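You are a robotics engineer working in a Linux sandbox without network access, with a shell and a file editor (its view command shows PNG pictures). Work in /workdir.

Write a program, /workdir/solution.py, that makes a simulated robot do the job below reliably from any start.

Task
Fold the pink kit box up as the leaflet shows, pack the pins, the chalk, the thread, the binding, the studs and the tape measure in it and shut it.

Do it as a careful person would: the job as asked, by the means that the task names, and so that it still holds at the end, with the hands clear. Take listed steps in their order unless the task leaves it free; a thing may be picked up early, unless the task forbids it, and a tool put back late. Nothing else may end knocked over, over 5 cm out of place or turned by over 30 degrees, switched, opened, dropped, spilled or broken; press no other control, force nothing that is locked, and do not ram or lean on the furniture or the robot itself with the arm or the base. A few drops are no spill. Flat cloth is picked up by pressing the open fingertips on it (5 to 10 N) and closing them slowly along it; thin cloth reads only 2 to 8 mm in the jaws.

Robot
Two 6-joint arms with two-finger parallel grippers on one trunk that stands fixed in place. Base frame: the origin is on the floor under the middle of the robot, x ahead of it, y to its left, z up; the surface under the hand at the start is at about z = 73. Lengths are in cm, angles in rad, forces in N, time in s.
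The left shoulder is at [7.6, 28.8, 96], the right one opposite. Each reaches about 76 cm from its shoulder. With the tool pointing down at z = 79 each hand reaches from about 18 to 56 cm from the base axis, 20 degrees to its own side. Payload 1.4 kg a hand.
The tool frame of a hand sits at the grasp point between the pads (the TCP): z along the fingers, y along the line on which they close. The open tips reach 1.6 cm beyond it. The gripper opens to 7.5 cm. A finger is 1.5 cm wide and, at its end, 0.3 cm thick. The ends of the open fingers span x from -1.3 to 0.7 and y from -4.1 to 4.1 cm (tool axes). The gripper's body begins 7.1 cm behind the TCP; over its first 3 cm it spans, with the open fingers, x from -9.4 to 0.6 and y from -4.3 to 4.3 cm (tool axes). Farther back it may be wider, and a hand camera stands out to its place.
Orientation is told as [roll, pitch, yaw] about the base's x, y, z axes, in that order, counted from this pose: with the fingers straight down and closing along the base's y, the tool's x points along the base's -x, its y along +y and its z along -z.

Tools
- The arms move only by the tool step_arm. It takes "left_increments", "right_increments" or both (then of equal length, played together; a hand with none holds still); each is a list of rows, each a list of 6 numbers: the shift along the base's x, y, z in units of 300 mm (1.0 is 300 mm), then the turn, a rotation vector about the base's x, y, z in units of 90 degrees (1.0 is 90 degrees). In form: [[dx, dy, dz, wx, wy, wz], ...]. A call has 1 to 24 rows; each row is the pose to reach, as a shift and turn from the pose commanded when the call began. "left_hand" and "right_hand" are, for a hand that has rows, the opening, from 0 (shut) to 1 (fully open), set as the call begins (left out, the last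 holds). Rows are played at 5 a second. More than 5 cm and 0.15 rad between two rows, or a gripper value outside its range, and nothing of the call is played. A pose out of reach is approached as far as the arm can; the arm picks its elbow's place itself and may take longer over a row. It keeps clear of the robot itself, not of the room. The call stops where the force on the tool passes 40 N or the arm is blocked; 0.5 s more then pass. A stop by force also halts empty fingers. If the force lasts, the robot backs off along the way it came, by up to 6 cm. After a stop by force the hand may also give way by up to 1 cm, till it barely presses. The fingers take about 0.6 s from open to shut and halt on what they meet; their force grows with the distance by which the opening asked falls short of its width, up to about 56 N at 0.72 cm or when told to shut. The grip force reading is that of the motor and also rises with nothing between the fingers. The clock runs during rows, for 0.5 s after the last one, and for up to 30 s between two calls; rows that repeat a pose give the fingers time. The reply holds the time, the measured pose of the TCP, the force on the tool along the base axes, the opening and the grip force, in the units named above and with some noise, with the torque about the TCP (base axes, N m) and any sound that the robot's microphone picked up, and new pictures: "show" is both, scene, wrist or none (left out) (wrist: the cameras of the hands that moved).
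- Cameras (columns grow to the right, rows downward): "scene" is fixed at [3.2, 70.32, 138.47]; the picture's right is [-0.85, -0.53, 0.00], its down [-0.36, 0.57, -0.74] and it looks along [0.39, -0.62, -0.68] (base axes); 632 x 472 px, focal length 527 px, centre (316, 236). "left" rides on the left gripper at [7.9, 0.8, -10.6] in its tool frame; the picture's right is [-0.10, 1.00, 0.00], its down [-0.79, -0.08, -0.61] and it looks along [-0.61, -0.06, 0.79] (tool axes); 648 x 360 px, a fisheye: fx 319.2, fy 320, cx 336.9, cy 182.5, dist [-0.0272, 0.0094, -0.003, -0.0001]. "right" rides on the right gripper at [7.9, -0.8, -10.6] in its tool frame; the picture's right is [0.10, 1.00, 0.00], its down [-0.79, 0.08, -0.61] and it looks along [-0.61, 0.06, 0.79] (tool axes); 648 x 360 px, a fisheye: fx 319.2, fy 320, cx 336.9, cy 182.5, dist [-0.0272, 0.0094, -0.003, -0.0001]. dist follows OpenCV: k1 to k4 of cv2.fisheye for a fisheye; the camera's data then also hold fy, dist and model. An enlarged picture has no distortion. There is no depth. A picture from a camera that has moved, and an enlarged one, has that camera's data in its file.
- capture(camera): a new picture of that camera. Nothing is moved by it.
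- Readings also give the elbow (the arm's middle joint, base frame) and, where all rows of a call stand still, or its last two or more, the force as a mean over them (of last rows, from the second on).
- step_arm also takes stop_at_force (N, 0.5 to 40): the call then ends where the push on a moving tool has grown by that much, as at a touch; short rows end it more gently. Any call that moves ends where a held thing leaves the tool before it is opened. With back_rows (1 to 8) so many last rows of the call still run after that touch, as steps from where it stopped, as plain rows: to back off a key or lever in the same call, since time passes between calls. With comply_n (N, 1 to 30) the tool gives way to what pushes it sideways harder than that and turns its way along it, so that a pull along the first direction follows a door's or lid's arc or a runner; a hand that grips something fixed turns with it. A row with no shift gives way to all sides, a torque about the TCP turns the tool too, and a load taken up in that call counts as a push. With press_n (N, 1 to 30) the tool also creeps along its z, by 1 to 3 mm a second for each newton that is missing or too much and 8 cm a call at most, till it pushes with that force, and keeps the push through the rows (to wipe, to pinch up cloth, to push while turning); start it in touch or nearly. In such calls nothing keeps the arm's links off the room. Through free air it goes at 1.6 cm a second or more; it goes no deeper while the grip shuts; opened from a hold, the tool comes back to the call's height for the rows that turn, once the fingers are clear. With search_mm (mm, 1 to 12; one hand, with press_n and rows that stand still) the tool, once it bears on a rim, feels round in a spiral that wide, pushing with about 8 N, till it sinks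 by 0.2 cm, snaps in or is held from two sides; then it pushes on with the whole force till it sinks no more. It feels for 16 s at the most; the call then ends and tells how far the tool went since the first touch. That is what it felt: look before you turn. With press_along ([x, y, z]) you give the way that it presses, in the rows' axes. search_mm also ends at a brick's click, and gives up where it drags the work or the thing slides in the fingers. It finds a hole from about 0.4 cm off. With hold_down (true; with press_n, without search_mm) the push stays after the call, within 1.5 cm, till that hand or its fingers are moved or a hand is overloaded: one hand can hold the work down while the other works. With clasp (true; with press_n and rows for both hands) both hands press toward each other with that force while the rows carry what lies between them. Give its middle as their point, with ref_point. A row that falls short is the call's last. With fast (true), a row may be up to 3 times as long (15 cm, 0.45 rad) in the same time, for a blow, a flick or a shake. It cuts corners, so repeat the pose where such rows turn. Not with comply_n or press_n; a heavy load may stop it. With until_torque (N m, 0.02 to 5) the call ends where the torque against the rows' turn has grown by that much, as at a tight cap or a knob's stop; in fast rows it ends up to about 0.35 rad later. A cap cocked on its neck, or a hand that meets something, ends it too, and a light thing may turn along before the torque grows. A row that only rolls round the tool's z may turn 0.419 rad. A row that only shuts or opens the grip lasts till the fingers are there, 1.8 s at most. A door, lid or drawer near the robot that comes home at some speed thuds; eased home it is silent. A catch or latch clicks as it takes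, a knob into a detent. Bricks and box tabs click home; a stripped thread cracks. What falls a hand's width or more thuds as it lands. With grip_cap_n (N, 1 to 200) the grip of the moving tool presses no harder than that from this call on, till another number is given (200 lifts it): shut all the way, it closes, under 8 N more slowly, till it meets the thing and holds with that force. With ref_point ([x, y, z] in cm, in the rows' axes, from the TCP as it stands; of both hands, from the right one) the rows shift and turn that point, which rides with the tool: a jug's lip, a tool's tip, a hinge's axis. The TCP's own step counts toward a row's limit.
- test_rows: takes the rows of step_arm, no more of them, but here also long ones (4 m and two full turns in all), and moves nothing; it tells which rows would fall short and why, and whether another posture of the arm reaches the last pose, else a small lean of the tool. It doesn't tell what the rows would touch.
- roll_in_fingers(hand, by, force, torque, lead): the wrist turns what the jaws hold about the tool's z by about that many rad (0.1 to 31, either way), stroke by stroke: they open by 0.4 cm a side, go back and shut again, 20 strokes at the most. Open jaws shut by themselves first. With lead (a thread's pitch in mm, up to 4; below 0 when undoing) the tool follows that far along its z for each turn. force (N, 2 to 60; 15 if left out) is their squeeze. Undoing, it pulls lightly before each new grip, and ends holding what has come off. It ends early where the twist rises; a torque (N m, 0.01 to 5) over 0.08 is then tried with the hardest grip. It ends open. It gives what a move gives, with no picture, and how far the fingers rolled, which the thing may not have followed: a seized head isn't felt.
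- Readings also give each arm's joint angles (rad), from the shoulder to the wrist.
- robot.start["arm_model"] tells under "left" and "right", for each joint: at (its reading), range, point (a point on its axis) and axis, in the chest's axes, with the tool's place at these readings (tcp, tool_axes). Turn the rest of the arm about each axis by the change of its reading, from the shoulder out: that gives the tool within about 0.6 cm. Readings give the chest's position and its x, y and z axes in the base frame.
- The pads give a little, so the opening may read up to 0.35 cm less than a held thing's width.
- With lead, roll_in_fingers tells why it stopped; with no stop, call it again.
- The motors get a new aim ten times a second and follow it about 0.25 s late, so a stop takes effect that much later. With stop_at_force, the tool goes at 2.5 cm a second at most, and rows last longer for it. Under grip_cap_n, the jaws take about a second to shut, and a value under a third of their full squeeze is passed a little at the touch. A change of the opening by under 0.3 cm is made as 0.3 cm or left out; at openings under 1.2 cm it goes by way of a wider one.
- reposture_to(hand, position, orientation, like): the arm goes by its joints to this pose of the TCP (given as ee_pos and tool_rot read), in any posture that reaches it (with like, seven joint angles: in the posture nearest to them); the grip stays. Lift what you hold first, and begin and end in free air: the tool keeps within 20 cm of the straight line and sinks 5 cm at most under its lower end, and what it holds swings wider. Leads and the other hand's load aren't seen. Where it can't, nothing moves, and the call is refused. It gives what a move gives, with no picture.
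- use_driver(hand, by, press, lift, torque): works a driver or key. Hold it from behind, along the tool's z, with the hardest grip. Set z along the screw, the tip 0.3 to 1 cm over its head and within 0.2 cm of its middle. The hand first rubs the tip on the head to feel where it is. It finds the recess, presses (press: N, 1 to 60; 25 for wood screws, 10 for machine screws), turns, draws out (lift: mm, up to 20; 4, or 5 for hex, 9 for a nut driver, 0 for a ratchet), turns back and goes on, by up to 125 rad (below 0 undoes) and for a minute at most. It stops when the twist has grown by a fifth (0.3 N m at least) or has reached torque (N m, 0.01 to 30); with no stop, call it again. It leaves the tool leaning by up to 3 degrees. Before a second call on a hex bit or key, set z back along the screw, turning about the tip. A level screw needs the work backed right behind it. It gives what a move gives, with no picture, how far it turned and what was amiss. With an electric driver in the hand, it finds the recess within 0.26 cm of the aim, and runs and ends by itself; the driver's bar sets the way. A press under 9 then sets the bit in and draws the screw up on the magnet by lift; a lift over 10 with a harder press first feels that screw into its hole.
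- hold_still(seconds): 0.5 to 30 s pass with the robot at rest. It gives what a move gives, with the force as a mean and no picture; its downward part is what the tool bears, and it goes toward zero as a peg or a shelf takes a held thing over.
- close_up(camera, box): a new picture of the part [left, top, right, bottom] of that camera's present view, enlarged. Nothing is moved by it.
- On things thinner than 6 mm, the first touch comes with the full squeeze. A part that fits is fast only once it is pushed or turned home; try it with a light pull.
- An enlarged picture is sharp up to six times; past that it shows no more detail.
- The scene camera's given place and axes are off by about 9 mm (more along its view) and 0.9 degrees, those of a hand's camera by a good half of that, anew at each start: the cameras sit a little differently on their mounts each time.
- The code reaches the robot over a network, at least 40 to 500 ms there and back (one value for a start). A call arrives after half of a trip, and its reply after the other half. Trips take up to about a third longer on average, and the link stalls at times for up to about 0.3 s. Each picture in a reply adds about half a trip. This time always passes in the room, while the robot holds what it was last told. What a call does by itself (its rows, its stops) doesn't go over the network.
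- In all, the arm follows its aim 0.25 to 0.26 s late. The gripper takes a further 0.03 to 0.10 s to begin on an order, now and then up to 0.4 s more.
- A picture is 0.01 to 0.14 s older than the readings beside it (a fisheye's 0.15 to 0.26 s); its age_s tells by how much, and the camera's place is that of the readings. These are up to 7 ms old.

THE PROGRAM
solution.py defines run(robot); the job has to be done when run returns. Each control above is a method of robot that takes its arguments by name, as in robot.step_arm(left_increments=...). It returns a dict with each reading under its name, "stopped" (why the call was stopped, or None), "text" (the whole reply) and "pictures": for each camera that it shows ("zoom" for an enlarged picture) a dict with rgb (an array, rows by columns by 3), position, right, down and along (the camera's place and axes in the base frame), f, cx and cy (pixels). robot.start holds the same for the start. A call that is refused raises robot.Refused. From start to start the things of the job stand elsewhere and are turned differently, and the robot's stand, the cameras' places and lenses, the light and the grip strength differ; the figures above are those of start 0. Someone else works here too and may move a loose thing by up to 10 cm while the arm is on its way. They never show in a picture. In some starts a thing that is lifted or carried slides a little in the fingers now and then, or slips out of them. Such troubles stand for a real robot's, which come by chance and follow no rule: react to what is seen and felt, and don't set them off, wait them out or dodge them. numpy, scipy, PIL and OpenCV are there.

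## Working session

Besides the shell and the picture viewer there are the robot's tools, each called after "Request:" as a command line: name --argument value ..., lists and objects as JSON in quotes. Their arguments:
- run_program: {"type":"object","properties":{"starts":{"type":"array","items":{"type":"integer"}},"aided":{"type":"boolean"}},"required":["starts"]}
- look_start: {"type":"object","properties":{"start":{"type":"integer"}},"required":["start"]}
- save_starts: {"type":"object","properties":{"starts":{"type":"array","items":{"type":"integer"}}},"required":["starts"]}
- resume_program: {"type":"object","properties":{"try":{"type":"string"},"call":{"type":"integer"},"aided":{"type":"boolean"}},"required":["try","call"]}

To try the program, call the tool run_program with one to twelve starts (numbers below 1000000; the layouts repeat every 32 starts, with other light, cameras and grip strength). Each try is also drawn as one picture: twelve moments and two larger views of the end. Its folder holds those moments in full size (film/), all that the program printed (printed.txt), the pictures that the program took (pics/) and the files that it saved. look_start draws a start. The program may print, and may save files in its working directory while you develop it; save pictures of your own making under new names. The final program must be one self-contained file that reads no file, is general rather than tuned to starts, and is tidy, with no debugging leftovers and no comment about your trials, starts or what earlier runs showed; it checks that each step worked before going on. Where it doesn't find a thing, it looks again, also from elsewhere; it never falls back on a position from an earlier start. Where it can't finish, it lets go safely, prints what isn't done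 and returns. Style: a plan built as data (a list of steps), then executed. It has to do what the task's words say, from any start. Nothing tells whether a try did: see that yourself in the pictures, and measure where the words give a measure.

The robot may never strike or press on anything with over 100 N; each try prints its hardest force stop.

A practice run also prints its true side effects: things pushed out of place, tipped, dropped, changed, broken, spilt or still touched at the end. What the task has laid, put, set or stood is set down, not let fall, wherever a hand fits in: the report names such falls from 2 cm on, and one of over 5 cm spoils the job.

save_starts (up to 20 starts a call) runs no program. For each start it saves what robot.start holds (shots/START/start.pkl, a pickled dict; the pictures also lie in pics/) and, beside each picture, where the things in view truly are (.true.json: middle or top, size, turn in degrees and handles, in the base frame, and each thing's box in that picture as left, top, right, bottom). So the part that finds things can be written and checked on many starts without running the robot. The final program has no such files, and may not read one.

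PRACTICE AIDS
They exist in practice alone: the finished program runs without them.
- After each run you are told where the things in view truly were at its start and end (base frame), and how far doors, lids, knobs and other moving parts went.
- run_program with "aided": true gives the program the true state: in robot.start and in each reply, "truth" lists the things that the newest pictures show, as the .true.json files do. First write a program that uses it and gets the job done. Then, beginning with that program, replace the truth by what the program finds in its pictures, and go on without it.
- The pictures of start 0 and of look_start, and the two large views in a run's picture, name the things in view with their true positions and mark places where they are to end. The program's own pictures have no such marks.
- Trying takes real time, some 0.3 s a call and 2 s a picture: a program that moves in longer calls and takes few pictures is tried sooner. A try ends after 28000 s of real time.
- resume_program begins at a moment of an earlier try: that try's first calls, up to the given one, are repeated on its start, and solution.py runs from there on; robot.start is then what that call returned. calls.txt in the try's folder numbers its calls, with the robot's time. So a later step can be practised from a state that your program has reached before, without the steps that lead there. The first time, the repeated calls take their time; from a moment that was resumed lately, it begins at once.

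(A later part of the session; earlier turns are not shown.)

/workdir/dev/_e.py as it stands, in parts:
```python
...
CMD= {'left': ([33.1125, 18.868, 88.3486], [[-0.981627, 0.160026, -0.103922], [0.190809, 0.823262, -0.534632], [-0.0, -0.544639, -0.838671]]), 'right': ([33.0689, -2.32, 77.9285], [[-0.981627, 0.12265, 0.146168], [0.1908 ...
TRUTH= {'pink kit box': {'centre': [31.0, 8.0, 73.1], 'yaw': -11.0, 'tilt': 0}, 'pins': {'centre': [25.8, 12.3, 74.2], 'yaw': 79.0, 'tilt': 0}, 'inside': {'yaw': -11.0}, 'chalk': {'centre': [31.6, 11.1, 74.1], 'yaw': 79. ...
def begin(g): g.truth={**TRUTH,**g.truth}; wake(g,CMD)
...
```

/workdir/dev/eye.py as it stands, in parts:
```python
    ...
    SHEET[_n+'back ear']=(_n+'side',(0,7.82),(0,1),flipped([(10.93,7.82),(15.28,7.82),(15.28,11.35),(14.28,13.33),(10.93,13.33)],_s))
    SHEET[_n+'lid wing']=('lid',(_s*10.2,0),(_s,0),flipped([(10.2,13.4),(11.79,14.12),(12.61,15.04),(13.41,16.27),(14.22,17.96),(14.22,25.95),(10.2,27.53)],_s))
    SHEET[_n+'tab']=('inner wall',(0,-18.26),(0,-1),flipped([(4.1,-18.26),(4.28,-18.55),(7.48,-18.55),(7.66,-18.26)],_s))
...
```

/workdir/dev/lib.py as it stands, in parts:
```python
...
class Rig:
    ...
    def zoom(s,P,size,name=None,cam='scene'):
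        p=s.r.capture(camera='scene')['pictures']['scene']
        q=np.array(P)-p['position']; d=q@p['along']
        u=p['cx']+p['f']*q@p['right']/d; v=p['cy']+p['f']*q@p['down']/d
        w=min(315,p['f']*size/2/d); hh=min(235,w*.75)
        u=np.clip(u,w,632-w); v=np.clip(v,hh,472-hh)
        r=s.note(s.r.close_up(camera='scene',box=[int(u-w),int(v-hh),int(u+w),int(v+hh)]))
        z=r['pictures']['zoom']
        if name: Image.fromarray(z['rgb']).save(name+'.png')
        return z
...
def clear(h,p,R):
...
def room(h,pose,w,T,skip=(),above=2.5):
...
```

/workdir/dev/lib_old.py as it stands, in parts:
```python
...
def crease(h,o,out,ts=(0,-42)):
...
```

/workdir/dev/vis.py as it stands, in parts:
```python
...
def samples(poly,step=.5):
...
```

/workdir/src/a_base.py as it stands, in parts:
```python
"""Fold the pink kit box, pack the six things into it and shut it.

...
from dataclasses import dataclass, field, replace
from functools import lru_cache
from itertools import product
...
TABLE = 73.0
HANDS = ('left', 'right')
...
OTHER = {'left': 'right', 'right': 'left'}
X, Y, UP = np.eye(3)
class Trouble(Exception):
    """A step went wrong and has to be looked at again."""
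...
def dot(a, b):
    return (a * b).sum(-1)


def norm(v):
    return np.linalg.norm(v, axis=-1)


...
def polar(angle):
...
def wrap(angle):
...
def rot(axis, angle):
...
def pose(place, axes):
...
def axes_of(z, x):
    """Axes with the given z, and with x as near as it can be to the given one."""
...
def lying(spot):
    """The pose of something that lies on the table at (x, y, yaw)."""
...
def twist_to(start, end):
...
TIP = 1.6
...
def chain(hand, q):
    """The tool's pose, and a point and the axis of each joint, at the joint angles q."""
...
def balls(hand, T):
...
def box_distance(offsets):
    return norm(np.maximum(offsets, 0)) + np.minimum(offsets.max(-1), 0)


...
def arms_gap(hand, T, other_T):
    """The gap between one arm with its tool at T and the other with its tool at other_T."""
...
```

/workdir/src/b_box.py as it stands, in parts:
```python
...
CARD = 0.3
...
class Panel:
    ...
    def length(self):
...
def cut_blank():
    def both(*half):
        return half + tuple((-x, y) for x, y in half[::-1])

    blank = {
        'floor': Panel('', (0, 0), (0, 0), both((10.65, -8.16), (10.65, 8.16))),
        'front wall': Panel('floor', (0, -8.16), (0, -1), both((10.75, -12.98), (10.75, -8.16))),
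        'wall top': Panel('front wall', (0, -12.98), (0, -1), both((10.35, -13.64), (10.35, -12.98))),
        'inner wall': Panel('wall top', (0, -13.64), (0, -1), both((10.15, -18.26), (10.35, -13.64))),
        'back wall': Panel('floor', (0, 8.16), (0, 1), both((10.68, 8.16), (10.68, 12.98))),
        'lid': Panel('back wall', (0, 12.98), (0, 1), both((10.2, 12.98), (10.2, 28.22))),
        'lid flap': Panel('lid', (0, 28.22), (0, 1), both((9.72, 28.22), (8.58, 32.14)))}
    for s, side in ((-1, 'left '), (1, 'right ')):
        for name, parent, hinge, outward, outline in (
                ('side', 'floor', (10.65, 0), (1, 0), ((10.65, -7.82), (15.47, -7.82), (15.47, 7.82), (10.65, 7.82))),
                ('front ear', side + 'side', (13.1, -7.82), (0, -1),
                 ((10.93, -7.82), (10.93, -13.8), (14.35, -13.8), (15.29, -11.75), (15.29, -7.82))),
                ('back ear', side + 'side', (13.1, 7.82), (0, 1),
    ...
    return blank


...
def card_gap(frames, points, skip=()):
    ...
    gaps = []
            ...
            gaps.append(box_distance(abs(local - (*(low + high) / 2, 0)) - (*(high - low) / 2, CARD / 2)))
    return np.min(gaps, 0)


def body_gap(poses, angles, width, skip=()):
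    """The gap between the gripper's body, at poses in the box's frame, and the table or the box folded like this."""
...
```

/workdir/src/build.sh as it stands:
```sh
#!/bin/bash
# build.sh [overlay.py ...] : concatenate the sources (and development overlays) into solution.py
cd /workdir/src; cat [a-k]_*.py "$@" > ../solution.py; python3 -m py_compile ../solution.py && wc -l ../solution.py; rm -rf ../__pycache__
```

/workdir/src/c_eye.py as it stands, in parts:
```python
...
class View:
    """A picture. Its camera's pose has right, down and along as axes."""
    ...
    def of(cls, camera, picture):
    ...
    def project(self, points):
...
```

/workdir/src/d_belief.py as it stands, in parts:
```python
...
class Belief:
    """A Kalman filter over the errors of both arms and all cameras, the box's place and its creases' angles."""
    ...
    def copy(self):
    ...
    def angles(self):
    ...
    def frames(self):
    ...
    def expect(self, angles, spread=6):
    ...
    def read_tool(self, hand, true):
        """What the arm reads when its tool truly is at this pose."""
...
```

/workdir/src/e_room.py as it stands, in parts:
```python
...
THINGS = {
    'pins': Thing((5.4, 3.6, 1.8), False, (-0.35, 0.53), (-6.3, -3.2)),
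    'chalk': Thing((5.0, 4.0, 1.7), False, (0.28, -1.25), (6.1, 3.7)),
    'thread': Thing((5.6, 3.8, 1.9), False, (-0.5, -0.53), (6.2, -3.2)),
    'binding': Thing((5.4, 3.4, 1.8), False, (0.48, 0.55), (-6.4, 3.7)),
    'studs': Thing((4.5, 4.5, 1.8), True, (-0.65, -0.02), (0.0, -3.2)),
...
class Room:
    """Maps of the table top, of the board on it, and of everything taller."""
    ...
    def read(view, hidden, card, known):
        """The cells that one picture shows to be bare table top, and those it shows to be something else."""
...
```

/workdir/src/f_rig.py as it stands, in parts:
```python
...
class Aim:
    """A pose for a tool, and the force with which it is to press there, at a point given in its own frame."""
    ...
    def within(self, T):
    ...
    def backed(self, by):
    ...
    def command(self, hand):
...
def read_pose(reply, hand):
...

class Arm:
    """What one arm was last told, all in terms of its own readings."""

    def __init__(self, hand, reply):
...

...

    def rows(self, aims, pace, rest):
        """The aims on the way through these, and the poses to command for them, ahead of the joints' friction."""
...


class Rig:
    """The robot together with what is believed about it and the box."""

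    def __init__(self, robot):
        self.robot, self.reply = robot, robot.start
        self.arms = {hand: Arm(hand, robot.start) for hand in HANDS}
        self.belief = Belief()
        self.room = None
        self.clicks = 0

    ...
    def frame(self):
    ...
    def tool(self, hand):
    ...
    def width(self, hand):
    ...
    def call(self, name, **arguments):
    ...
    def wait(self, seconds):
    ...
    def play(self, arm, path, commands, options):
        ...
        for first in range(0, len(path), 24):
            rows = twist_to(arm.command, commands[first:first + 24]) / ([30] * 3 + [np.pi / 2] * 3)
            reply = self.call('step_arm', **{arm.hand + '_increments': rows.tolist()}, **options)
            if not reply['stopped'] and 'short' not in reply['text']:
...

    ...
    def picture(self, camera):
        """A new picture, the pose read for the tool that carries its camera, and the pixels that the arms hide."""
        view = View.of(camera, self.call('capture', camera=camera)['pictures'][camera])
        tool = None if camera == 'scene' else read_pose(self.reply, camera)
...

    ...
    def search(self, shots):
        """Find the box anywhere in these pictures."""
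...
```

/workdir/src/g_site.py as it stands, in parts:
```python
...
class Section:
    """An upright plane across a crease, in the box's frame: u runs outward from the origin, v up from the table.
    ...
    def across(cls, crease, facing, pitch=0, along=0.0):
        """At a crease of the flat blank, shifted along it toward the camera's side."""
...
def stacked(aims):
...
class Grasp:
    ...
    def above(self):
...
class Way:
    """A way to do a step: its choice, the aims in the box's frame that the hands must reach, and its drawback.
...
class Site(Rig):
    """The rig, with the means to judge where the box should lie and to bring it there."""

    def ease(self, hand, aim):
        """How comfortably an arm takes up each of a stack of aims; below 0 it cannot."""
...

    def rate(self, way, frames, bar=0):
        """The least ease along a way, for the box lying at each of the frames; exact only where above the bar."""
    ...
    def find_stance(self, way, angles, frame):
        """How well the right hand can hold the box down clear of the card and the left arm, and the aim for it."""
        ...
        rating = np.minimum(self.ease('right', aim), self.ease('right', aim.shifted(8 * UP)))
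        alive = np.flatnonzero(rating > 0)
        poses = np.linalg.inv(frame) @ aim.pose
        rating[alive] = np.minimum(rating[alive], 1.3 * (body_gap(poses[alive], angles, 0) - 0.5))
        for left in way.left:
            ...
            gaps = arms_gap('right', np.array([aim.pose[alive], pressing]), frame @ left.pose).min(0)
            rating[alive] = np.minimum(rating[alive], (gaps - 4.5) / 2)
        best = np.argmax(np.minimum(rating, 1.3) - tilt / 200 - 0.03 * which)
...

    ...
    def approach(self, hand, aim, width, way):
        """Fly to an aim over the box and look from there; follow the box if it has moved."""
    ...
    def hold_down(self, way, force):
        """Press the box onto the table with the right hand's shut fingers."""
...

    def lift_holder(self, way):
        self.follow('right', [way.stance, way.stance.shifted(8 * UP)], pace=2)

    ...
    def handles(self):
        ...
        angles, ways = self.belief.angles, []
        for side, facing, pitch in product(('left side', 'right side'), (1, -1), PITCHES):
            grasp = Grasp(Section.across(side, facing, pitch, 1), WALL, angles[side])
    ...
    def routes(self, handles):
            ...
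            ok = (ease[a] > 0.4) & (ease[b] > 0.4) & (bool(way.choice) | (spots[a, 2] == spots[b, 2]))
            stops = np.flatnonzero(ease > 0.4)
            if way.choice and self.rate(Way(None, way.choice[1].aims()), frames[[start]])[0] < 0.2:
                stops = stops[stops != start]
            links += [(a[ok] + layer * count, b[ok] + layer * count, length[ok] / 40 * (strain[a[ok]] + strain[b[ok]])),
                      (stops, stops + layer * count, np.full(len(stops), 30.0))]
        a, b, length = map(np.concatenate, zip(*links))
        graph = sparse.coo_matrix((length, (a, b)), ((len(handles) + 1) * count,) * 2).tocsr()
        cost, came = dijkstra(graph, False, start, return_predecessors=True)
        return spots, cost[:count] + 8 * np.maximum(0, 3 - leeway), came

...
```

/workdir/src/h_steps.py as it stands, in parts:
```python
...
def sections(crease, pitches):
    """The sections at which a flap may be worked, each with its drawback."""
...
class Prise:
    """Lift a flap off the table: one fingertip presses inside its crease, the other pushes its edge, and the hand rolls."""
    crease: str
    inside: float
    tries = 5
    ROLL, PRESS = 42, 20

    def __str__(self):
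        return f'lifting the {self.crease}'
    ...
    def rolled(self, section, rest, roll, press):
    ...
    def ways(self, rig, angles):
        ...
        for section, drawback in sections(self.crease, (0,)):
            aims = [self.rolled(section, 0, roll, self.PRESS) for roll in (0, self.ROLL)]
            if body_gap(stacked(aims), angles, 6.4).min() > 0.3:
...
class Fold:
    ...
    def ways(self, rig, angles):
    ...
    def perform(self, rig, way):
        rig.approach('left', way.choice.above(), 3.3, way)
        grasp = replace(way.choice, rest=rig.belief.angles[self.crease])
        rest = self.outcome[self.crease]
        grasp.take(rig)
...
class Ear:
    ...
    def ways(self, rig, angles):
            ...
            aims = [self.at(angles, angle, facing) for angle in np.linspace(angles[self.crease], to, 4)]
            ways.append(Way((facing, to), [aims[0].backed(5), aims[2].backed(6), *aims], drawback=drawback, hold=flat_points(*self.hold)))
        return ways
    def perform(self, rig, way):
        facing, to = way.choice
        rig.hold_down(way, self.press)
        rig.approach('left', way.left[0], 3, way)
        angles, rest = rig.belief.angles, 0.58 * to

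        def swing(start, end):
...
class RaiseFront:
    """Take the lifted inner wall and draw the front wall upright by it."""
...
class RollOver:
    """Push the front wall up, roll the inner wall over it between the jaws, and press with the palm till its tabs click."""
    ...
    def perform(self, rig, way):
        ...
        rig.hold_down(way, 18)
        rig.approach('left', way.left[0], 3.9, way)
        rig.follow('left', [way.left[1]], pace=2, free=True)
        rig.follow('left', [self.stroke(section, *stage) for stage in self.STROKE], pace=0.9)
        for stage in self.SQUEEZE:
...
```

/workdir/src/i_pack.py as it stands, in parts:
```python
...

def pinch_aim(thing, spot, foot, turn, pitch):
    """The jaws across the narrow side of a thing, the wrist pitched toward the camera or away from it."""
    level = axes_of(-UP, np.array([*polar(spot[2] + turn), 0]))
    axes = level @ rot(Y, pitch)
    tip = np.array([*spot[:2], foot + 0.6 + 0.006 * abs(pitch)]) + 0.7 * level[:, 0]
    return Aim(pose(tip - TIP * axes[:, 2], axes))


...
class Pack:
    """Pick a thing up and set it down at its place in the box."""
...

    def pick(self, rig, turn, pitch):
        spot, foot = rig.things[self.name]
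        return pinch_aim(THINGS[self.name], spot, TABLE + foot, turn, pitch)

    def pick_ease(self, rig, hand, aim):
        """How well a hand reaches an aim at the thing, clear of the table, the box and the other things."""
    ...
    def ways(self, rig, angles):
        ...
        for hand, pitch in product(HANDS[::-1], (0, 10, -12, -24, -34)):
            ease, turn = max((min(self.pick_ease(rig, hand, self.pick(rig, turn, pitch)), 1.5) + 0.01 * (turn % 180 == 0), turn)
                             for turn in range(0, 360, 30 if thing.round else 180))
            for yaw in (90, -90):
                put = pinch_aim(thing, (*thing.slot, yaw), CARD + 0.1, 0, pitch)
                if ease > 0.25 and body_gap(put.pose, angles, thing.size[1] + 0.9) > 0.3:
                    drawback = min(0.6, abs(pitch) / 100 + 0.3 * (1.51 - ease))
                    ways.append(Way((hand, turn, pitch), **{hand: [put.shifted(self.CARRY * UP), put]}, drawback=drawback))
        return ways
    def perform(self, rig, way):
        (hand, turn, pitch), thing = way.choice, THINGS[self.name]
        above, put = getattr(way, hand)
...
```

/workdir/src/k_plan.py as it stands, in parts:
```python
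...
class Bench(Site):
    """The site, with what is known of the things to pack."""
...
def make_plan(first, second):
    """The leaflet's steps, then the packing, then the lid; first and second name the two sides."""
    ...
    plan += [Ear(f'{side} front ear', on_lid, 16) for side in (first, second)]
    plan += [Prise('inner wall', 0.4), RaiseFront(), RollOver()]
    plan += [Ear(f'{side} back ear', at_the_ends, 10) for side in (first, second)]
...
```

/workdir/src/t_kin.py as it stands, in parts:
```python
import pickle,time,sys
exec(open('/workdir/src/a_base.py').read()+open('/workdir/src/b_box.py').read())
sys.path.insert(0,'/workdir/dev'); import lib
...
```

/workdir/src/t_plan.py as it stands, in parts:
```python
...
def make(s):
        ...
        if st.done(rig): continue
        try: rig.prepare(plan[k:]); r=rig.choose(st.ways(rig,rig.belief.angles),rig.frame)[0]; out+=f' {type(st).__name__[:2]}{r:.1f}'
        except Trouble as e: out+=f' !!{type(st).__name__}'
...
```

```bash
cd /workdir/src && sed -i 's/    return np.min(gaps, 0)$/    return np.min(gaps, 0, initial=np.inf)/' b_box.py && timeout 550 python3 -m cProfile -o /tmp/prof t_plan.py 28; python3 -c "
import pstats; pstats.Stats('/tmp/prof').sort_stats('cumtime').print_stats(25)" | cut -c1-150 | tail -28
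```

```text
28 [ 31.8   7.1 -86. ]: Pr2.0 >(34,29,-98) Fo2.0 Pr2.0 Fo2.0 Ea0.8 >(36,29,172) Ea2.0 !!Prise >(36,27,-176) Ra0.5 !!RollOver Ea1.3 Ea1.3 Pr1.9 >(62,27,82) Fo1.9 Pr2.0 Fo1.6 Pr1.6 >(34,1,4) Fo2.0 Pa2.0 Pa2.0 Pa2.0 Pa2.0 Pa2.0 Pa2.0 >(34,13,-2) Cr2.0 Sh2.0 6 legs 71 s
   ncalls  tottime  percall  cumtime  percall filename:lineno(function)
    546/1    0.039    0.000   71.939   71.939 {built-in method builtins.exec}
        1    0.003    0.003   71.939   71.939 t_plan.py:1(<module>)
       25    0.004    0.000   66.011    2.640 <string>:1321(prepare)
        9    0.008    0.001   59.490    6.610 <string>:1281(first_leg)
        9    0.016    0.002   39.240    4.360 <string>:1257(best_spot)
      107    0.005    0.000   29.850    0.279 <string>:1163(choose)
     7379    0.361    0.000   28.185    0.004 <string>:1110(ease)
     3094    0.271    0.000   27.809    0.009 <string>:1123(rate)
   382384   27.289    0.000   27.289    0.000 {method 'reduce' of 'numpy.ufunc' objects}
       84    0.101    0.001   26.865    0.320 <string>:1142(find_stance)
    43772    1.248    0.000   22.011    0.001 <string>:167(box_distance)
     2306    0.090    0.000   20.697    0.009 <string>:336(body_gap)
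        9    0.875    0.097   19.717    2.191 <string>:1225(routes)
     2306    4.209    0.002   18.587    0.008 <string>:325(card_gap)
      160    0.009    0.000   15.450    0.097 <string>:1135(rate_best)
   122694    0.141    0.000   14.432    0.000 <string>:35(norm)
    46560    0.034    0.000   14.062    0.000 {method 'max' of 'numpy.ndarray' objects}
    11782    1.713    0.000   11.835    0.001 <string>:171(trunk_gap)
        9    0.117    0.013    8.860    0.984 <string>:1175(leeway)
      407    2.621    0.006    7.422    0.018 <string>:193(arms_gap)
    15046    1.925    0.000    6.905    0.000 <string>:665(lookup)
    12664    1.731    0.000    6.047    0.000 <string>:140(chain)
```

```bash
cd /workdir/src && python3 - <<'EOF'
s=open('a_base.py').read()
s=s.replace("    return (a * b).sum(-1)\n","    return np.einsum('...i,...i->...', a, b)\n")
s=s.replace("    return np.linalg.norm(v, axis=-1)\n","    return np.sqrt(dot(v, v))\n")
s=s.replace("np.minimum(offsets.max(-1), 0)","np.minimum(reduce(np.maximum, np.moveaxis(offsets, -1, 0)), 0)")
s=s.replace("from functools import lru_cache","from functools import lru_cache, reduce")
open('a_base.py','w').write(s)
EOF
cat > /tmp/t1.py <<'EOF'
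import sys; sys.argv=['x']; __name__='lib'
exec(open('/workdir/src/t_plan.py').read())
rig=make(28); rig.belief.expect({'left side':84,'right side':84,'left front ear':88,'right front ear':88}); A=rig.belief.angles
st=Prise('inner wall',.4)
for sec,d in sections('inner wall',(0,)): print(sec,body_gap(stacked([st.rolled(sec,0,r,20) for r in(0,30,36,42)]),A,6.4))
for al in(3,3.6,4,4.4): print(al,body_gap(stacked([st.rolled(Section.across('inner wall',1,0,al),0,r,20) for r in(0,30,36,42)]),A,6.4))
rig.belief.expect({'front wall':51,'inner wall':18}); A=rig.belief.angles
for spot in((39,25,-170),(36,27,-176),(34,20,-170),(40,20,180)):
  F=lying(spot)
  for S in(RollOver(),RaiseFront()):
   for w in S.ways(rig,A)[:2]:
    print(spot,[round(float(rig.ease('left',a.within(F[None]))[0]),1) for a in w.left],rig.find_stance(w,A,F)[0].round(2), [rig.find_stance(replace(w,left=[a]),A,F)[0].round(1) for a in w.left])
EOF
python3 /tmp/t1.py
```

```text
Section(origin=(np.float64(0.0), np.float64(-13.64)), outward=(0, -1), facing=1, pitch=0) [ 2.2  0.  -0.1 -0. ]
Section(origin=(np.float64(0.0), np.float64(-13.64)), outward=(0, -1), facing=-1, pitch=0) [ 2.2  0.  -0.1 -0. ]
Section(origin=(np.float64(3.4510000000000005), np.float64(-13.64)), outward=(0, -1), facing=1, pitch=0) [2.5 0.8 0.6 0.1]
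Section(origin=(np.float64(-3.4510000000000005), np.float64(-13.64)), outward=(0, -1), facing=-1, pitch=0) [2.5 0.8 0.6 0.1]
Section(origin=(np.float64(-3.4510000000000005), np.float64(-13.64)), outward=(0, -1), facing=1, pitch=0) [ 2.3 -0.1 -0.  -0.1]
Section(origin=(np.float64(3.4510000000000005), np.float64(-13.64)), outward=(0, -1), facing=-1, pitch=0) [ 2.3 -0.1 -0.  -0.1]
3 [2.4 0.7 0.6 0.1]
3.6 [2.5 0.8 0.6 0.1]
4 [2.3 0.4 0.3 0.1]
4.4 [ 2.3  0.1 -0.1 -0. ]
(39, 25, -170) [6.1, 7.9, 6.3, 5.1] -0.03 [np.float64(1.9), np.float64(1.9), np.float64(0.3), np.float64(0.2)]
(39, 25, -170) [-8.7, -8.7, -10.0, -9.8] -0.03 [np.float64(1.9), np.float64(1.9), np.float64(0.2), np.float64(-0.0)]
(39, 25, -170) [7.3, 9.3, 9.3, 7.5, 7.1] 0.35 [np.float64(1.8), np.float64(1.3), np.float64(1.6), np.float64(1.5), np.float64(0.3)]
(39, 25, -170) [-9.3, -9.3, -9.7, -8.4, -8.6] 0.28 [np.float64(1.3), np.float64(1.5), np.float64(1.8), np.float64(1.3), np.float64(0.3)]
(36, 27, -176) [6.1, 7.3, 4.2, 5.7] -0.05 [np.float64(1.9), np.float64(1.9), np.float64(0.3), np.float64(-0.1)]
(36, 27, -176) [-6.9, -6.9, -9.9, -9.8] -0.05 [np.float64(1.9), np.float64(1.9), np.float64(-0.1), np.float64(-0.1)]
(36, 27, -176) [7.4, 8.4, 8.6, 7.1, 7.8] 0.27 [np.float64(1.7), np.float64(1.5), np.float64(1.5), np.float64(1.5), np.float64(0.3)]
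(36, 27, -176) [-7.1, -7.1, -7.6, -6.2, -10.6] 0.4 [np.float64(1.8), np.float64(1.4), np.float64(1.5), np.float64(1.5), np.float64(0.4)]
(34, 20, -170) [3.1, 3.1, 1.9, 6.7] -0.02 [np.float64(2.3), np.float64(1.5), np.float64(0.4), np.float64(0.2)]
(34, 20, -170) [-9.7, -9.7, -8.3, -7.7] -0.08 [np.float64(2.0), np.float64(1.9), np.float64(0.1), np.float64(-0.1)]
(34, 20, -170) [7.5, 5.1, 5.4, 6.9, 7.6] 0.37 [np.float64(1.4), np.float64(1.4), np.float64(1.4), np.float64(1.3), np.float64(0.4)]
(34, 20, -170) [-10.7, -10.7, -10.3, -9.6, -6.4] 0.24 [np.float64(1.7), np.float64(1.5), np.float64(1.3), np.float64(1.4), np.float64(0.2)]
(40, 20, 180) [5.8, 8.0, 8.5, 4.4] -0.02 [np.float64(2.0), np.float64(1.6), np.float64(0.3), np.float64(-0.0)]
(40, 20, 180) [-8.7, -8.7, -10.2, -10.1] -0.01 [np.float64(2.0), np.float64(2.0), np.float64(-0.0), np.float64(-0.0)]
(40, 20, 180) [6.8, 8.7, 8.7, 6.9, 6.7] 0.33 [np.float64(1.3), np.float64(1.8), np.float64(1.5), np.float64(1.3), np.float64(0.3)]
(40, 20, 180) [-9.2, -9.2, -9.6, -8.4, -9.0] 0.37 [np.float64(1.4), np.float64(1.3), np.float64(1.8), np.float64(1.4), np.float64(0.4)]
```

```bash
cd /workdir && cat dev/t5.py | head -30; python3 - <<'EOF'
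import pickle,glob,re,sys
import numpy as np
exec(''.join(open(f).read() for f in sorted(glob.glob('/workdir/src/[a-b]_*.py'))))
S=pickle.load(open(glob.glob('/workdir/runs/045*')[0]+'/samples.pkl','rb'))
print(S[0][-1][:700]); print('---'); print(S[3][-1][:700])
G=[]
for ps,R,pr,Rr,t in S:
    m=[l for l in t.split('\n') if 'other arm' in l]
    if m:
        k=int(re.search(r'(\d+)',m[0]).group(1))-1
        if k>0: G.append(arms_gap('left',pose(ps[k],R),pose(pr,Rr)))
print(len(G),np.percentile(G,[0,10,25,50,75,90,95,98,100]).round(1))
EOF
```

```text
exec(open('/workdir/dev/lib.py').read())
from scipy.optimize import least_squares
S=pickle.load(open('/workdir/runs/045_start28/samples.pkl','rb')); D=[]
for ps,R,pr,Rr,t in S:
    m=re.search(r'left hand would fall short: row ([\d, ]+) \(row (\d+): ([^;]*); short by ([\d.]+)',t)
    if 'right hand would fall' in t: continue
    if not m: D.append((ps[-1],R,pr,Rr,0)); continue
    k=int(m.group(2))
    if 'other arm' in m.group(3) and k>1: D+=[(ps[k-2],R,pr,Rr,0),(ps[k-1],R,pr,Rr,1)]
L=np.array([d[4] for d in D]); print(len(D),L.sum())
def body(h,p,R):
    J=chain(h,ik(h,p,R))[2]; return np.r_[balls(h,p,R),np.linspace(J[2],J[3],7),np.linspace(J[3],J[4],3)[1:2]]
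A=np.array([body('left',d[0],d[1]) for d in D]); B=np.array([body('right',d[2],d[3]) for d in D])
M=np.linalg.norm(A[:,:,None]-B[:,None],axis=-1)
r0=np.r_[SPH[:,3],np.full(8,3.6)]
def dist(r): return (M-r[:,None]-r).min((1,2))
for r in(r0,):
    d=dist(r)
    for l in(0,1): print(l,np.percentile(d[L==l],[0,1,2,10,25,50,75,90,98,99,100]))
def res(r):
    d=dist(r); return np.r_[np.where(L==1,2*np.maximum(d+.1,0),np.minimum(d-.1,0)),.7*(r-r0)]
r=least_squares(res,r0).x; d=dist(r); print(r0);print(r)
for l in(0,1): print(l,np.percentile(d[L==l],[0,1,2,10,25,50,75,90,98,99,100]))
print('----')
def pts(h,p,R):
    J=chain(h,ik(h,p,R))[2]
    return np.r_[[p-R[:,2]*s for s in(0,4,8,12,16)],[p-R[:,2]*s-4.35*R[:,0] for s in(4,8,12,16.65)],[p-R[:,2]*12+8*R[:,0]],np.linspace(J[2],J[3],7),np.linspace(J[3],J[4],3)[1:2]]
A=np.array([pts('left',d[0],d[1]) for d in D]); B=np.array([pts('right',d[2],d[3]) for d in D]); M=np.linalg.norm(A[:,:,None]-B[:,None],axis=-1)
m=L==1
sd=M[m].std(0); mn=np.percentile(M[m],2,axis=0)
left hand would fall short: row 21, 22, 23, 24 (row 21: the arm would meet the other arm; short by 0.8 cm and 0.0 rad; another posture of the arm reaches the last pose)
---
left hand would fall short: row 11, 12, 13, 14, 15, 16, 17, 18, 19, 20, 21, 22, 23, 24 (row 11: the arm would meet the other arm; short by 1.3 cm and 0.0 rad; another posture of the arm reaches the last pose)
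383 [-6.2 -4.  -3.3 -2.2 -0.3  1.6  3.2  4.1  5.3]
```

```bash
cd /workdir/src && python3 - <<'EOF'
s=open('h_steps.py').read()
s=s.replace("""    inside: float
    tries = 5
    ROLL, PRESS = 42, 20
""","""    inside: float
    roll: float = 42
    tries = 5
    PRESS = 20
""").replace("self.ROLL","self.roll")
s=s.replace("        rig.hold_down(way, self.press)\n        rig.approach('left', way.left[0], 3, way)\n","        rig.hold_down(way, self.press)\n        rig.approach('left', way.left[0], 3, way)\n        rig.rehearse(way)\n")
s=s.replace("        rig.approach('left', way.choice.above(), 3.3, way)\n        grasp = replace(way.choice, rest=rise","        rig.approach('left', way.choice.above(), 3.3, way)\n        rig.rehearse(way)\n        grasp = replace(way.choice, rest=rise")
s=s.replace("        rig.approach('left', way.left[0], 3.9, way)\n","        rig.approach('left', way.left[0], 3.9, way)\n        rig.rehearse(way)\n")
s=s.replace("[aims[0].backed(5), aims[2].backed(6), *aims]","[aims[0].backed(5), *aims, aims[2].backed(6)]")
open('h_steps.py','w').write(s)
s=open('k_plan.py').read()
s=s.replace("Prise('inner wall', 0.4)","Prise('inner wall', 0.4, 37)")
open('k_plan.py','w').write(s)
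s=open('g_site.py').read()
s=s.replace("(gaps - 4.5) / 2)","(gaps - 2.4) / 2)")
s=s.replace('''        alive = np.flatnonzero(rating > 0)
        poses = np.linalg.inv(frame) @ aim.pose
''','''        for refused in self.refused:
            rating[norm(balls('right', aim.pose) - balls('right', refused)).max(-1) < 5] = 0
        alive = np.flatnonzero(rating > 0)
        poses = np.linalg.inv(frame) @ aim.pose
''')
s=s.replace('''    def ease(self, hand, aim):''','''    def __init__(self, robot):
        super().__init__(robot)
        self.refused = []

    def ease(self, hand, aim):''')
s=s.replace('''    def lift_holder(self''','''    def rehearse(self, way):
        """Ask the robot whether the left arm can go this way beside the right one."""
        aims = [replace(aim, pose=self.belief.read_tool('left', aim.pose)) for aim in (aim.within(self.frame) for aim in way.left)]
        commands = np.array([chain('left', aim.command('left'))[0] for aim in aims])
        if 'other arm' in self.call('test_rows', left_increments=as_rows(self.arms['left'].command, commands))['text']:
            self.refused.append(self.tool('right'))
            raise Trouble('the arms would meet')

    def lift_holder(self''')
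open('g_site.py','w').write(s)
s=open('f_rig.py').read()
s=s.replace('''            rows = twist_to(arm.command, commands[first:first + 24]) / ([30] * 3 + [np.pi / 2] * 3)
            reply = self.call('step_arm', **{arm.hand + '_increments': rows.tolist()}, **options)''','''            reply = self.call('step_arm', **{arm.hand + '_increments': as_rows(arm.command, commands[first:first + 24])}, **options)''')
s=s.replace('''class Arm:''','''def as_rows(start, poses):
    return (twist_to(start, poses) / ([30] * 3 + [np.pi / 2] * 3)).tolist()


class Arm:''')
open('f_rig.py','w').write(s)
EOF
(timeout 560 python3 t_plan.py 28 0 1 2 3 4 5 6 7 8 9 10 11 12 13 14 > /tmp/p1.txt 2>&1 &  timeout 560 python3 t_plan.py 15 16 17 18 19 20 21 22 23 24 25 26 27 29 30 31 > /tmp/p2.txt 2>&1; wait); cat /tmp/p1.txt /tmp/p2.txt
```

```text
28 [ 31.8   7.1 -86. ]: Pr2.0 >(34,29,-98) Fo2.0 Pr2.0 Fo2.0 Ea0.8 >(44,25,178) Ea2.0 Pr1.9 Ra1.2 >(38,33,-176) Ro0.5 Ea1.4 Ea1.5 Pr2.0 >(62,27,82) Fo1.9 Pr2.0 Fo1.6 Pr1.6 >(34,1,4) Fo2.0 Pa2.0 Pa2.0 Pa2.0 Pa2.0 Pa2.0 Pa2.0 >(34,13,-2) Cr2.0 Sh2.0 6 legs 37 s
0 [  34.8   25.3 -102.7]: Pr2.0 Fo1.8 Pr2.0 Fo1.5 >(39,25,179) Ea1.4 Ea1.4 Pr1.9 Ra1.2 >(37,33,179) Ro0.5 Ea1.4 Ea2.0 Pr2.0 >(57,1,53) Fo1.1 Pr2.0 Fo1.4 Pr0.7 Fo1.6 Pa1.0 >(35,1,-31) Pa2.0 Pa2.0 Pa2.0 Pa2.0 Pa2.0 Cr1.9 >(33,9,-13) Sh2.0 5 legs 29 s
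1 [ 34.2   8.  -21. ]: Pr2.0 >drag(34,10,-21) >drag(34,12,-21) >drag(34,14,-21) >drag(34,16,-21) >drag(34,18,-21) >drag(34,20,-21) >drag(34,22,-21) !!Fold >(30,28,-75) Pr1.9 Fo1.9 >(44,30,-165) Ea1.8 Ea1.2 Pr1.9 Ra0.7 >(40,32,-177) Ro0.5 Ea1.3 Ea1.4 Pr0.9 >(58,48,117) Fo2.0 Pr2.0 Fo1.6 Pr1.9 Fo1.6 >(34,6,39) Pa2.0 Pa2.0 Pa2.0 Pa2.0 Pa1.9 Pa2.0 >(34,12,-3) Cr2.0 Sh2.0 13 legs 66 s
Traceback (most recent call last):
  File "/workdir/src/t_plan.py", line 12, in <module>
    rig=make(s); plan=best_plan(rig); out=f'{s} {rig.belief.spot}:'; t0=time.time(); legs=[]
  File "/workdir/src/t_plan.py", line 8, in make
    for n,p in zip(THINGS,places): rig.things[n]=np.array([*p,tr.get(n,tr['small work board'])['yaw']]),.9
                                                                       ~~^^^^^^^^^^^^^^^^^^^^
KeyError: 'small work board'
15 [ 42.4  10.8 -33.1]: >drag(38,15,-33) Pr2.0 >drag(38,17,-33) >drag(38,19,-33) >drag(38,21,-33) >drag(38,23,-33) >drag(38,25,-33) >drag(36,25,-33) >drag(36,27,-33) !!Fold Pr2.0 >(38,27,-111) Fo2.0 Ea1.2 >(38,25,177) Ea1.3 Pr1.9 Ra1.2 >(42,29,165) Ro0.5 Ea1.4 Ea1.6 Pr2.0 >(60,17,69) Fo2.0 Pr2.0 Fo1.6 Pr1.6 Fo1.2 >(34,5,45) Pa2.0 Pa2.0 Pa2.0 Pa2.0 Pa2.0 Pa2.0 >(36,13,-3) Cr2.0 Sh2.0 14 legs 60 s
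16 [ 36.4  13.7 -97.6]: Pr2.0 Fo2.0 Pr2.0 >(40,22,-122) Fo2.0 Ea1.4 >(40,24,178) Ea1.4 Pr1.9 Ra1.2 >(46,28,160) Ro0.5 Ea1.4 Ea1.6 Pr2.0 >(62,24,76) Fo2.0 Pr2.0 Fo1.6 Pr1.4 Fo1.6 >(38,2,46) Pa2.0 Pa2.0 Pa2.0 Pa2.0 Pa2.0 Pa2.0 >(36,14,-2) Cr2.0 Sh2.0 6 legs 38 s
17 [39.8 14.  56.3]: Pr2.0 Fo1.5 Pr2.0 >(42,18,56) Fo2.0 >(44,18,-166) Ea2.0 Ea1.4 Pr1.9 Ra1.3 >(42,30,164) Ro0.5 Ea1.6 Ea1.4 Pr1.5 >(56,52,122) Fo2.0 Pr2.0 Fo1.5 Pr2.0 Fo1.1 >(34,6,38) Pa2.0 Pa2.0 Pa2.0 Pa2.0 !!Pack Pa2.0 >(34,14,2) Cr2.0 Sh2.0 6 legs 36 s
18 [ 42.4  14.7 -88.5]: Pr2.0 Fo1.8 Pr2.0 >(40,25,-118) Fo2.0 Ea1.4 >(38,27,-178) Ea1.4 Pr1.9 Ra1.2 >(40,31,170) >(42,31,176) Ro0.5 Ea1.4 Ea1.4 Pr2.0 >(62,27,80) Fo2.0 Pr2.0 Fo1.6 Pr1.4 Fo1.6 !!Pack >(38,5,-22) Pa1.8 Pa2.0 Pa1.8 Pa1.5 Pa1.8 Cr1.6 >(36,13,2) Sh2.0 7 legs 34 s
Traceback (most recent call last):
  File "/workdir/src/t_plan.py", line 12, in <module>
    rig=make(s); plan=best_plan(rig); out=f'{s} {rig.belief.spot}:'; t0=time.time(); legs=[]
  File "/workdir/src/t_plan.py", line 8, in make
    for n,p in zip(THINGS,places): rig.things[n]=np.array([*p,tr.get(n,tr['small work board'])['yaw']]),.9
                                                                       ~~^^^^^^^^^^^^^^^^^^^^
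KeyError: 'small work board'
```

```bash
cd /workdir/src && python3 - <<'EOF'
s=open('g_site.py').read()
s=s.replace("(gaps - 2.4) / 2)","(gaps - 1.5) / 2)")
old=s[s.index("            stops = np.flatnonzero(ease > 0.4)"):s.index("        return spots, cost[:count]")]
new='''            stops = np.flatnonzero(ease > 0.4)
            takes = stops[self.rate(Way(None, way.choice[1].aims() if way.choice else []), frames[stops]) > 0.25]
            held, effort = layer * count, length[ok] / 40 * (strain[a[ok]] + strain[b[ok]])
            links += [(a[ok] + held, b[ok] + held, effort), (b[ok] + held, a[ok] + held, effort),
                      (takes, takes + held, np.full(len(takes), 60.0)), (stops + held, stops, np.ones(len(stops)))]
        a, b, effort = map(np.concatenate, zip(*links))
        graph = sparse.coo_matrix((effort, (a, b)), ((len(handles) + 1) * count,) * 2).tocsr()
        cost, came = dijkstra(graph, indices=start, return_predecessors=True)
'''
s=s.replace(old,new)
open('g_site.py','w').write(s)
s=open('t_plan.py').read()
s=s.replace("tr.get(n,tr['small work board'])['yaw']","tr.get(n,tr['binding'])['yaw']").replace("out+=f' {type(st).__name__[:2]}{r:.1f}'","out+=f' {type(st).__name__[:2]}'+(f'{r:.1f}' if r<1 else '')")
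open('t_plan.py','w').write(s)
EOF
cat > /tmp/t1.py <<'EOF'
import sys; sys.argv=['x']; __name__='lib'
exec(open('/workdir/src/t_plan.py').read())
for s in range(32):
    rig=make(s); o=''
    for n,th in THINGS.items():
        st=Pack(n); e=[(max(st.pick_ease(rig,h,st.pick(rig,t,p)) for t in range(0,360,30 if th.round else 180)),h[0],p) for p in(0,10,-12,-24,-34) for h in HANDS[::-1]]
        ok=[x for x in e if x[0]>.25]
        if not ok or ok[0][1:]!=('r',0): o+=f' {n}{rig.things[n][0]}:'+(' '.join(f'{x[1]}{x[2]}' for x in ok) if ok else 'NONE %.1f'%max(e)[0])
    if o: print(s,o)
EOF
python3 /tmp/t1.py
```

```text
2  pins[ 65.4   2.1 -80. ]:NONE -1.2 chalk[ 57.4  -8.3 -90. ]:r-34 studs[ 66.3  -7.4 -84. ]:NONE -1.2 tape measure[ 56.4   1.  -84. ]:r-24 l-24 r-34 l-34
4  thread[ 60.3  -5.3 118. ]:NONE -1.2 binding[ 57.    3.8 107. ]:l-34
10  pins[ 55.8  -4.3 -76. ]:l-34 studs[ 57.4 -13.7 -80. ]:r10 r-12 r-24 r-34
12  thread[ 59.1 -15.2 158. ]:r-24 r-34
13  pins[  60.5  -21.4 -114. ]:r-24 r-34
17  studs[ 21.5 -29.1 136. ]:NONE 0.2
18  pins[ 56.7  -8.7 -57. ]:NONE -1.2 studs[ 61.4 -17.1 -61. ]:r-24 r-34
19  chalk[50.7 -7.6 64. ]:r-12 r-24 r-34 binding[ 59.2 -10.7  67. ]:r-24 r-34
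20  binding[  26.2  -11.2 -175. ]:r10 l10 l-12
22  thread[ 49.7  -6.9 180. ]:r-12 r-24 l-24 r-34 l-34
27  pins[ 59.8 -19.9 -94. ]:NONE -1.2
```

```bash
cd /workdir/src && python3 - <<'EOF'
s=open('i_pack.py').read()
s=s.replace('''def pinch_aim(thing, spot, foot, turn, pitch):
    """The jaws across the narrow side of a thing, the wrist pitched toward the camera or away from it."""
    level = axes_of(-UP, np.array([*polar(spot[2] + turn), 0]))
    axes = level @ rot(Y, pitch)
    tip = np.array([*spot[:2], foot + 0.6 + 0.006 * abs(pitch)]) + 0.7 * level[:, 0]
    return Aim(pose(tip - TIP * axes[:, 2], axes))
''','''def jaws_around(spot, foot, pitch, turn=0, cant=0):
    """The jaws across the narrow side of a thing: pitched about the line they close on, and canted across it."""
    level = axes_of(-UP, np.array([*polar(spot[2] + turn), 0]))
    axes = level @ rot(X, cant) @ rot(Y, pitch)
    tip = np.array([*spot[:2], foot + 0.6 + 0.006 * abs(pitch) + 0.025 * abs(cant)]) + 0.7 * level[:, 0]
    return Aim(pose(tip - TIP * axes[:, 2], axes))
''')
s=s.replace('''    def pick(self, rig, turn, pitch):
        spot, foot = rig.things[self.name]
        return pinch_aim(THINGS[self.name], spot, TABLE + foot, turn, pitch)
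''','''    def pick(self, rig, hold):
        spot, foot = rig.things[self.name]
        return jaws_around(spot, TABLE + foot, *hold)
''')
s=s.replace('''            ease, turn = max((min(self.pick_ease(rig, hand, self.pick(rig, turn, pitch)), 1.5) + 0.01 * (turn % 180 == 0), turn)
                             for turn in range(0, 360, 30 if thing.round else 180))
''','''            holds = product([pitch], range(0, 360, 30 if thing.round else 180), (0, 7, -7, 13, -13))
            ease, hold = max((min(self.pick_ease(rig, hand, self.pick(rig, hold)), 1.5) - abs(hold[2]) / 15, hold) for hold in holds)
''')
s=s.replace("put = pinch_aim(thing, (*thing.slot, yaw), CARD + 0.1, 0, pitch)","put = jaws_around((*thing.slot, yaw), CARD + 0.1, pitch)")
s=s.replace("ease > 0.25 and body_gap","ease > 0.1 and body_gap").replace("(1.51 - ease)","(1.5 - ease)").replace("Way((hand, turn, pitch),","Way((hand, hold),")
s=s.replace("(hand, turn, pitch), thing","(hand, hold), thing").replace("self.pick(rig, turn, pitch)","self.pick(rig, hold)")
open('i_pack.py','w').write(s)
EOF
cat > z_dev.py <<'EOF'


# ================================================================ development overlay
import pickle, time, base64, zlib
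np.set_printoptions(precision=1, suppress=True, linewidth=200)
TRUTH, SEEN, LOG = {}, {}, []
DEV = dict(verbose=1, resume=None, stop=None, zoom=())
_call, _see, _best = Rig.call, Rig.see, Rig.best_fit
def short(n): return ''.join(w[0] for w in n.split())
def dev_call(self, name, **kw):
    r = _call(self, name, **kw)
    for t in r.get('truth', []):
        n = t['name'].replace('pink kit box ', '').replace('lid wing', 'wing'); TRUTH[n] = t; SEEN[n] = self.reply['time']
    if 'click' in r['text'] or 'thud' in r['text']: note(self, [l for l in r['text'].split('\n') if 'click' in l or 'thud' in l])
    if name == 'step_arm' and (r['stopped'] or 'short' in r['text']): note(self, 'STOP', r['stopped'], [l[:150] for l in r['text'].split('\n') if 'short' in l])
    return r
def note(rig, *a): print(f"{rig.reply['time']:.0f}", *a, file=open('detail.txt', 'a'))
def dev_best(self, guesses, shots):
    self.share = _best(self, guesses, shots); self.pick = [g is self.belief for g in guesses].index(True), len(guesses); return self.share
def status(rig):
    t = TRUTH.get('pink kit box'); s = rig.belief.spot; o = f'({s[0]:.0f},{s[1]:.0f},{wrap(s[2]):.0f})'
    if t:
        e = s - [*t['centre'][:2], t['yaw']]; e[2] = wrap(e[2]); o += f' e{e}' + (f" tilt{t['tilt']}" if t['tilt'] else '')
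    for n, a in rig.belief.angles.items():
        v = TRUTH.get(n, {}).get('now', np.nan); fresh = SEEN.get(n, -9) > rig.reply['time'] - 3
        if fresh and abs(a - v) > 3.5 or abs(a - rig.told.get(n, 0)) > 3.5 or (fresh and abs(v - rig.told.get(n + '!', 0)) > 3.5):
            o += f" {short(n)}={a:.0f}/{v:.0f}{'' if fresh else '?'}"; rig.told[n] = a
            if fresh: rig.told[n + '!'] = v
    return o
def dev_see(self, shots, doubts=()):
    b = self.belief.copy()
    try: return _see(self, shots, doubts)
    finally:
        note(self, 'see', ''.join(s[0].camera[0] for s in shots), f'{self.share:.2f}', self.pick, status(self))
        LOG.append((self.reply['time'], b, [(replace(v, rgb=cv2.imencode('.png', v.rgb)[1]), t, np.packbits(h)) for v, t, h in shots], doubts, self.belief.copy(), dict(TRUTH), dict(SEEN)))
        pickle.dump([(t, (b.x, b.P), [(v.__dict__, tl, h) for v, tl, h in s], d, (a.x, a.P), T, S) for t, b, s, d, a, T, S in LOG[-1:]][0], open('looks.pkl', 'ab')); LOG.clear()
Rig.call, Rig.see, Rig.best_fit, Rig.told = dev_call, dev_see, dev_best, {}
def peek(rig, tag, *hands, cams=('scene', 'left', 'right')):
    for c in cams: rig.call('capture', camera=c)
    t = TRUTH.get('pink kit box', {})
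    note(rig, ' *', tag, t.get('centre'), t.get('yaw'), t.get('tilt'), ' '.join(f"{short(n)}={v['now']:.0f}" for n, v in TRUTH.items() if 'now' in v and SEEN[n] > rig.reply['time'] - 1.5 and any(k in n for k in DEV.get('only', ('',)))),
         *[f"{h[0]}: F{np.array(rig.reply[h + '_wrist_force'])} w{rig.width(h)} off{(np.linalg.inv(rig.frame)[:3, :3] @ (read_pose(rig.reply, h) - rig.arms[h].aim.pose)[:3, 3])}" for h in hands])
def zoom(rig, name, size=34):
    p = View.of('scene', rig.call('capture', camera='scene')['pictures']['scene']); P = rig.frame[:3, 3] + 4 * UP
    u, v = p.project(P); w = min(315, p.focal[0] * size / 2 / norm(P - p.origin)); h = min(235, w * .75); u, v = np.clip(u, w, 632 - w), np.clip(v, h, 472 - h)
    cv2.imwrite(f"z{rig.reply['time']:05.0f}_{name}.png", rig.call('close_up', camera='scene', box=[int(u - w), int(v - h), int(u + w), int(v + h)])['pictures']['zoom']['rgb'][..., ::-1])
def save(rig, at, plan):
    rig.wait(.5)
    d = dict(at=at, first=plan[0].crease.split()[0], belief=(rig.belief.x, rig.belief.P), room=rig.room.__dict__, things=rig.things, packed=rig.packed, truth=TRUTH, time=rig.reply['time'],
             arms={h: {**a.__dict__, 'aim': a.aim.__dict__} for h, a in rig.arms.items()})
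    pickle.dump(d, open(f"state_{at:02d}_{rig.reply['time']:06.1f}.pkl", 'wb'))
class Stop(BaseException): pass
_prepare, _slide, _execute, _survey, _plan = Site.prepare, Site.slide, execute, Bench.survey, best_plan
def dev_prepare(self, steps):
    at = self.plan.index(steps[0])
    if DEV['stop'] is not None and at >= DEV['stop']: save(self, at, self.plan); raise Stop
    save(self, at, self.plan); way = _prepare(self, steps); c = way.choice
    c = getattr(c, 'section', c); c = (np.round(c.origin, 1).tolist(), c.facing, c.pitch) if isinstance(c, Section) else c if len(str(c)) < 50 else ''
    note(self, '==', at, steps[0], c, f'{self.rate(way, self.frame[None])[0]:.1f}'); return way
def dev_slide(self, handle, path):
    note(self, 'slide', handle.choice and (handle.choice[0], handle.choice[1].section.pitch), path[0], path[-1]); _slide(self, handle, path)
def dev_execute(rig, plan):
    rig.plan = plan; return _execute(rig, plan, DEV['resume']['at'] if DEV['resume'] else 0)
Site.prepare, Site.slide, execute = dev_prepare, dev_slide, dev_execute
def dev_survey(rig):
    d = DEV['resume']
    if not d: _survey(rig); note(rig, 'things', {n: (round(float(norm(s[:2] - TRUTH[n]['centre'][:2])), 1) if n in TRUTH else s) for n, (s, f) in rig.things.items()}); return
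    rig.belief = Belief(*d['belief']); rig.room = Room.__new__(Room); rig.room.__dict__.update(d['room']); rig.things, rig.packed = d['things'], d['packed']; TRUTH.update(d['truth']); SEEN.update(dict.fromkeys(TRUTH, -9))
    for h, a in d['arms'].items(): rig.arms[h].__dict__.update(a, aim=Aim(**a['aim']))
    rig.told.update(rig.belief.angles); rig.told.update({n + '!': a for n, a in rig.belief.angles.items()})
def best_plan(rig):
    d = DEV['resume']; return make_plan(d['first'], OTHER[d['first']]) if d else _plan(rig)
Bench.survey = dev_survey
_run, _print = run, print
def print(*a, **k):
    _print(*a, **k)
    if 'file' not in k: _print(*a, file=open('detail.txt', 'a'))
def run(robot):
    try: _run(robot)
    except Stop: print('stopped')
    print('cpu', round(time.process_time()))
EOF
cat > dev.sh <<'EOF'
#!/bin/bash
# dev.sh "python lines" [RUN STATEPREFIX] : build with the overlay; with RUN, resume from a saved state (prints the call number)
cd /workdir/src; echo "$1" > /tmp/cfg.py
if [ -n "$2" ]; then python3 - "$2" "$3" >> /tmp/cfg.py <<'PY'
import sys,glob,pickle,base64,zlib,re,numpy as np
d=glob.glob('/workdir/runs/'+sys.argv[1]+'*')[0]; f=sorted(glob.glob(d+'/state_'+sys.argv[2]+'*'))[0]; s=pickle.load(open(f,'rb'))
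s['room']={k:v.astype('f4') for k,v in s['room'].items()}
L=[l.split() for l in open(d+'/calls.txt') if 'hold_still' in l]; l=min(L,key=lambda l:abs(float(l[1])-s['time']))
print(d.split('/')[-1],f.split('/')[-1],'call',l,file=sys.stderr)
print("DEV['resume']=pickle.loads(zlib.decompress(base64.b64decode(%r)))"%base64.b64encode(zlib.compress(pickle.dumps(s))))
PY
fi
./build.sh z_dev.py /tmp/cfg.py
EOF
chmod +x dev.sh; ./dev.sh "DEV['stop']=6"
```

```text
2144 ../solution.py
```

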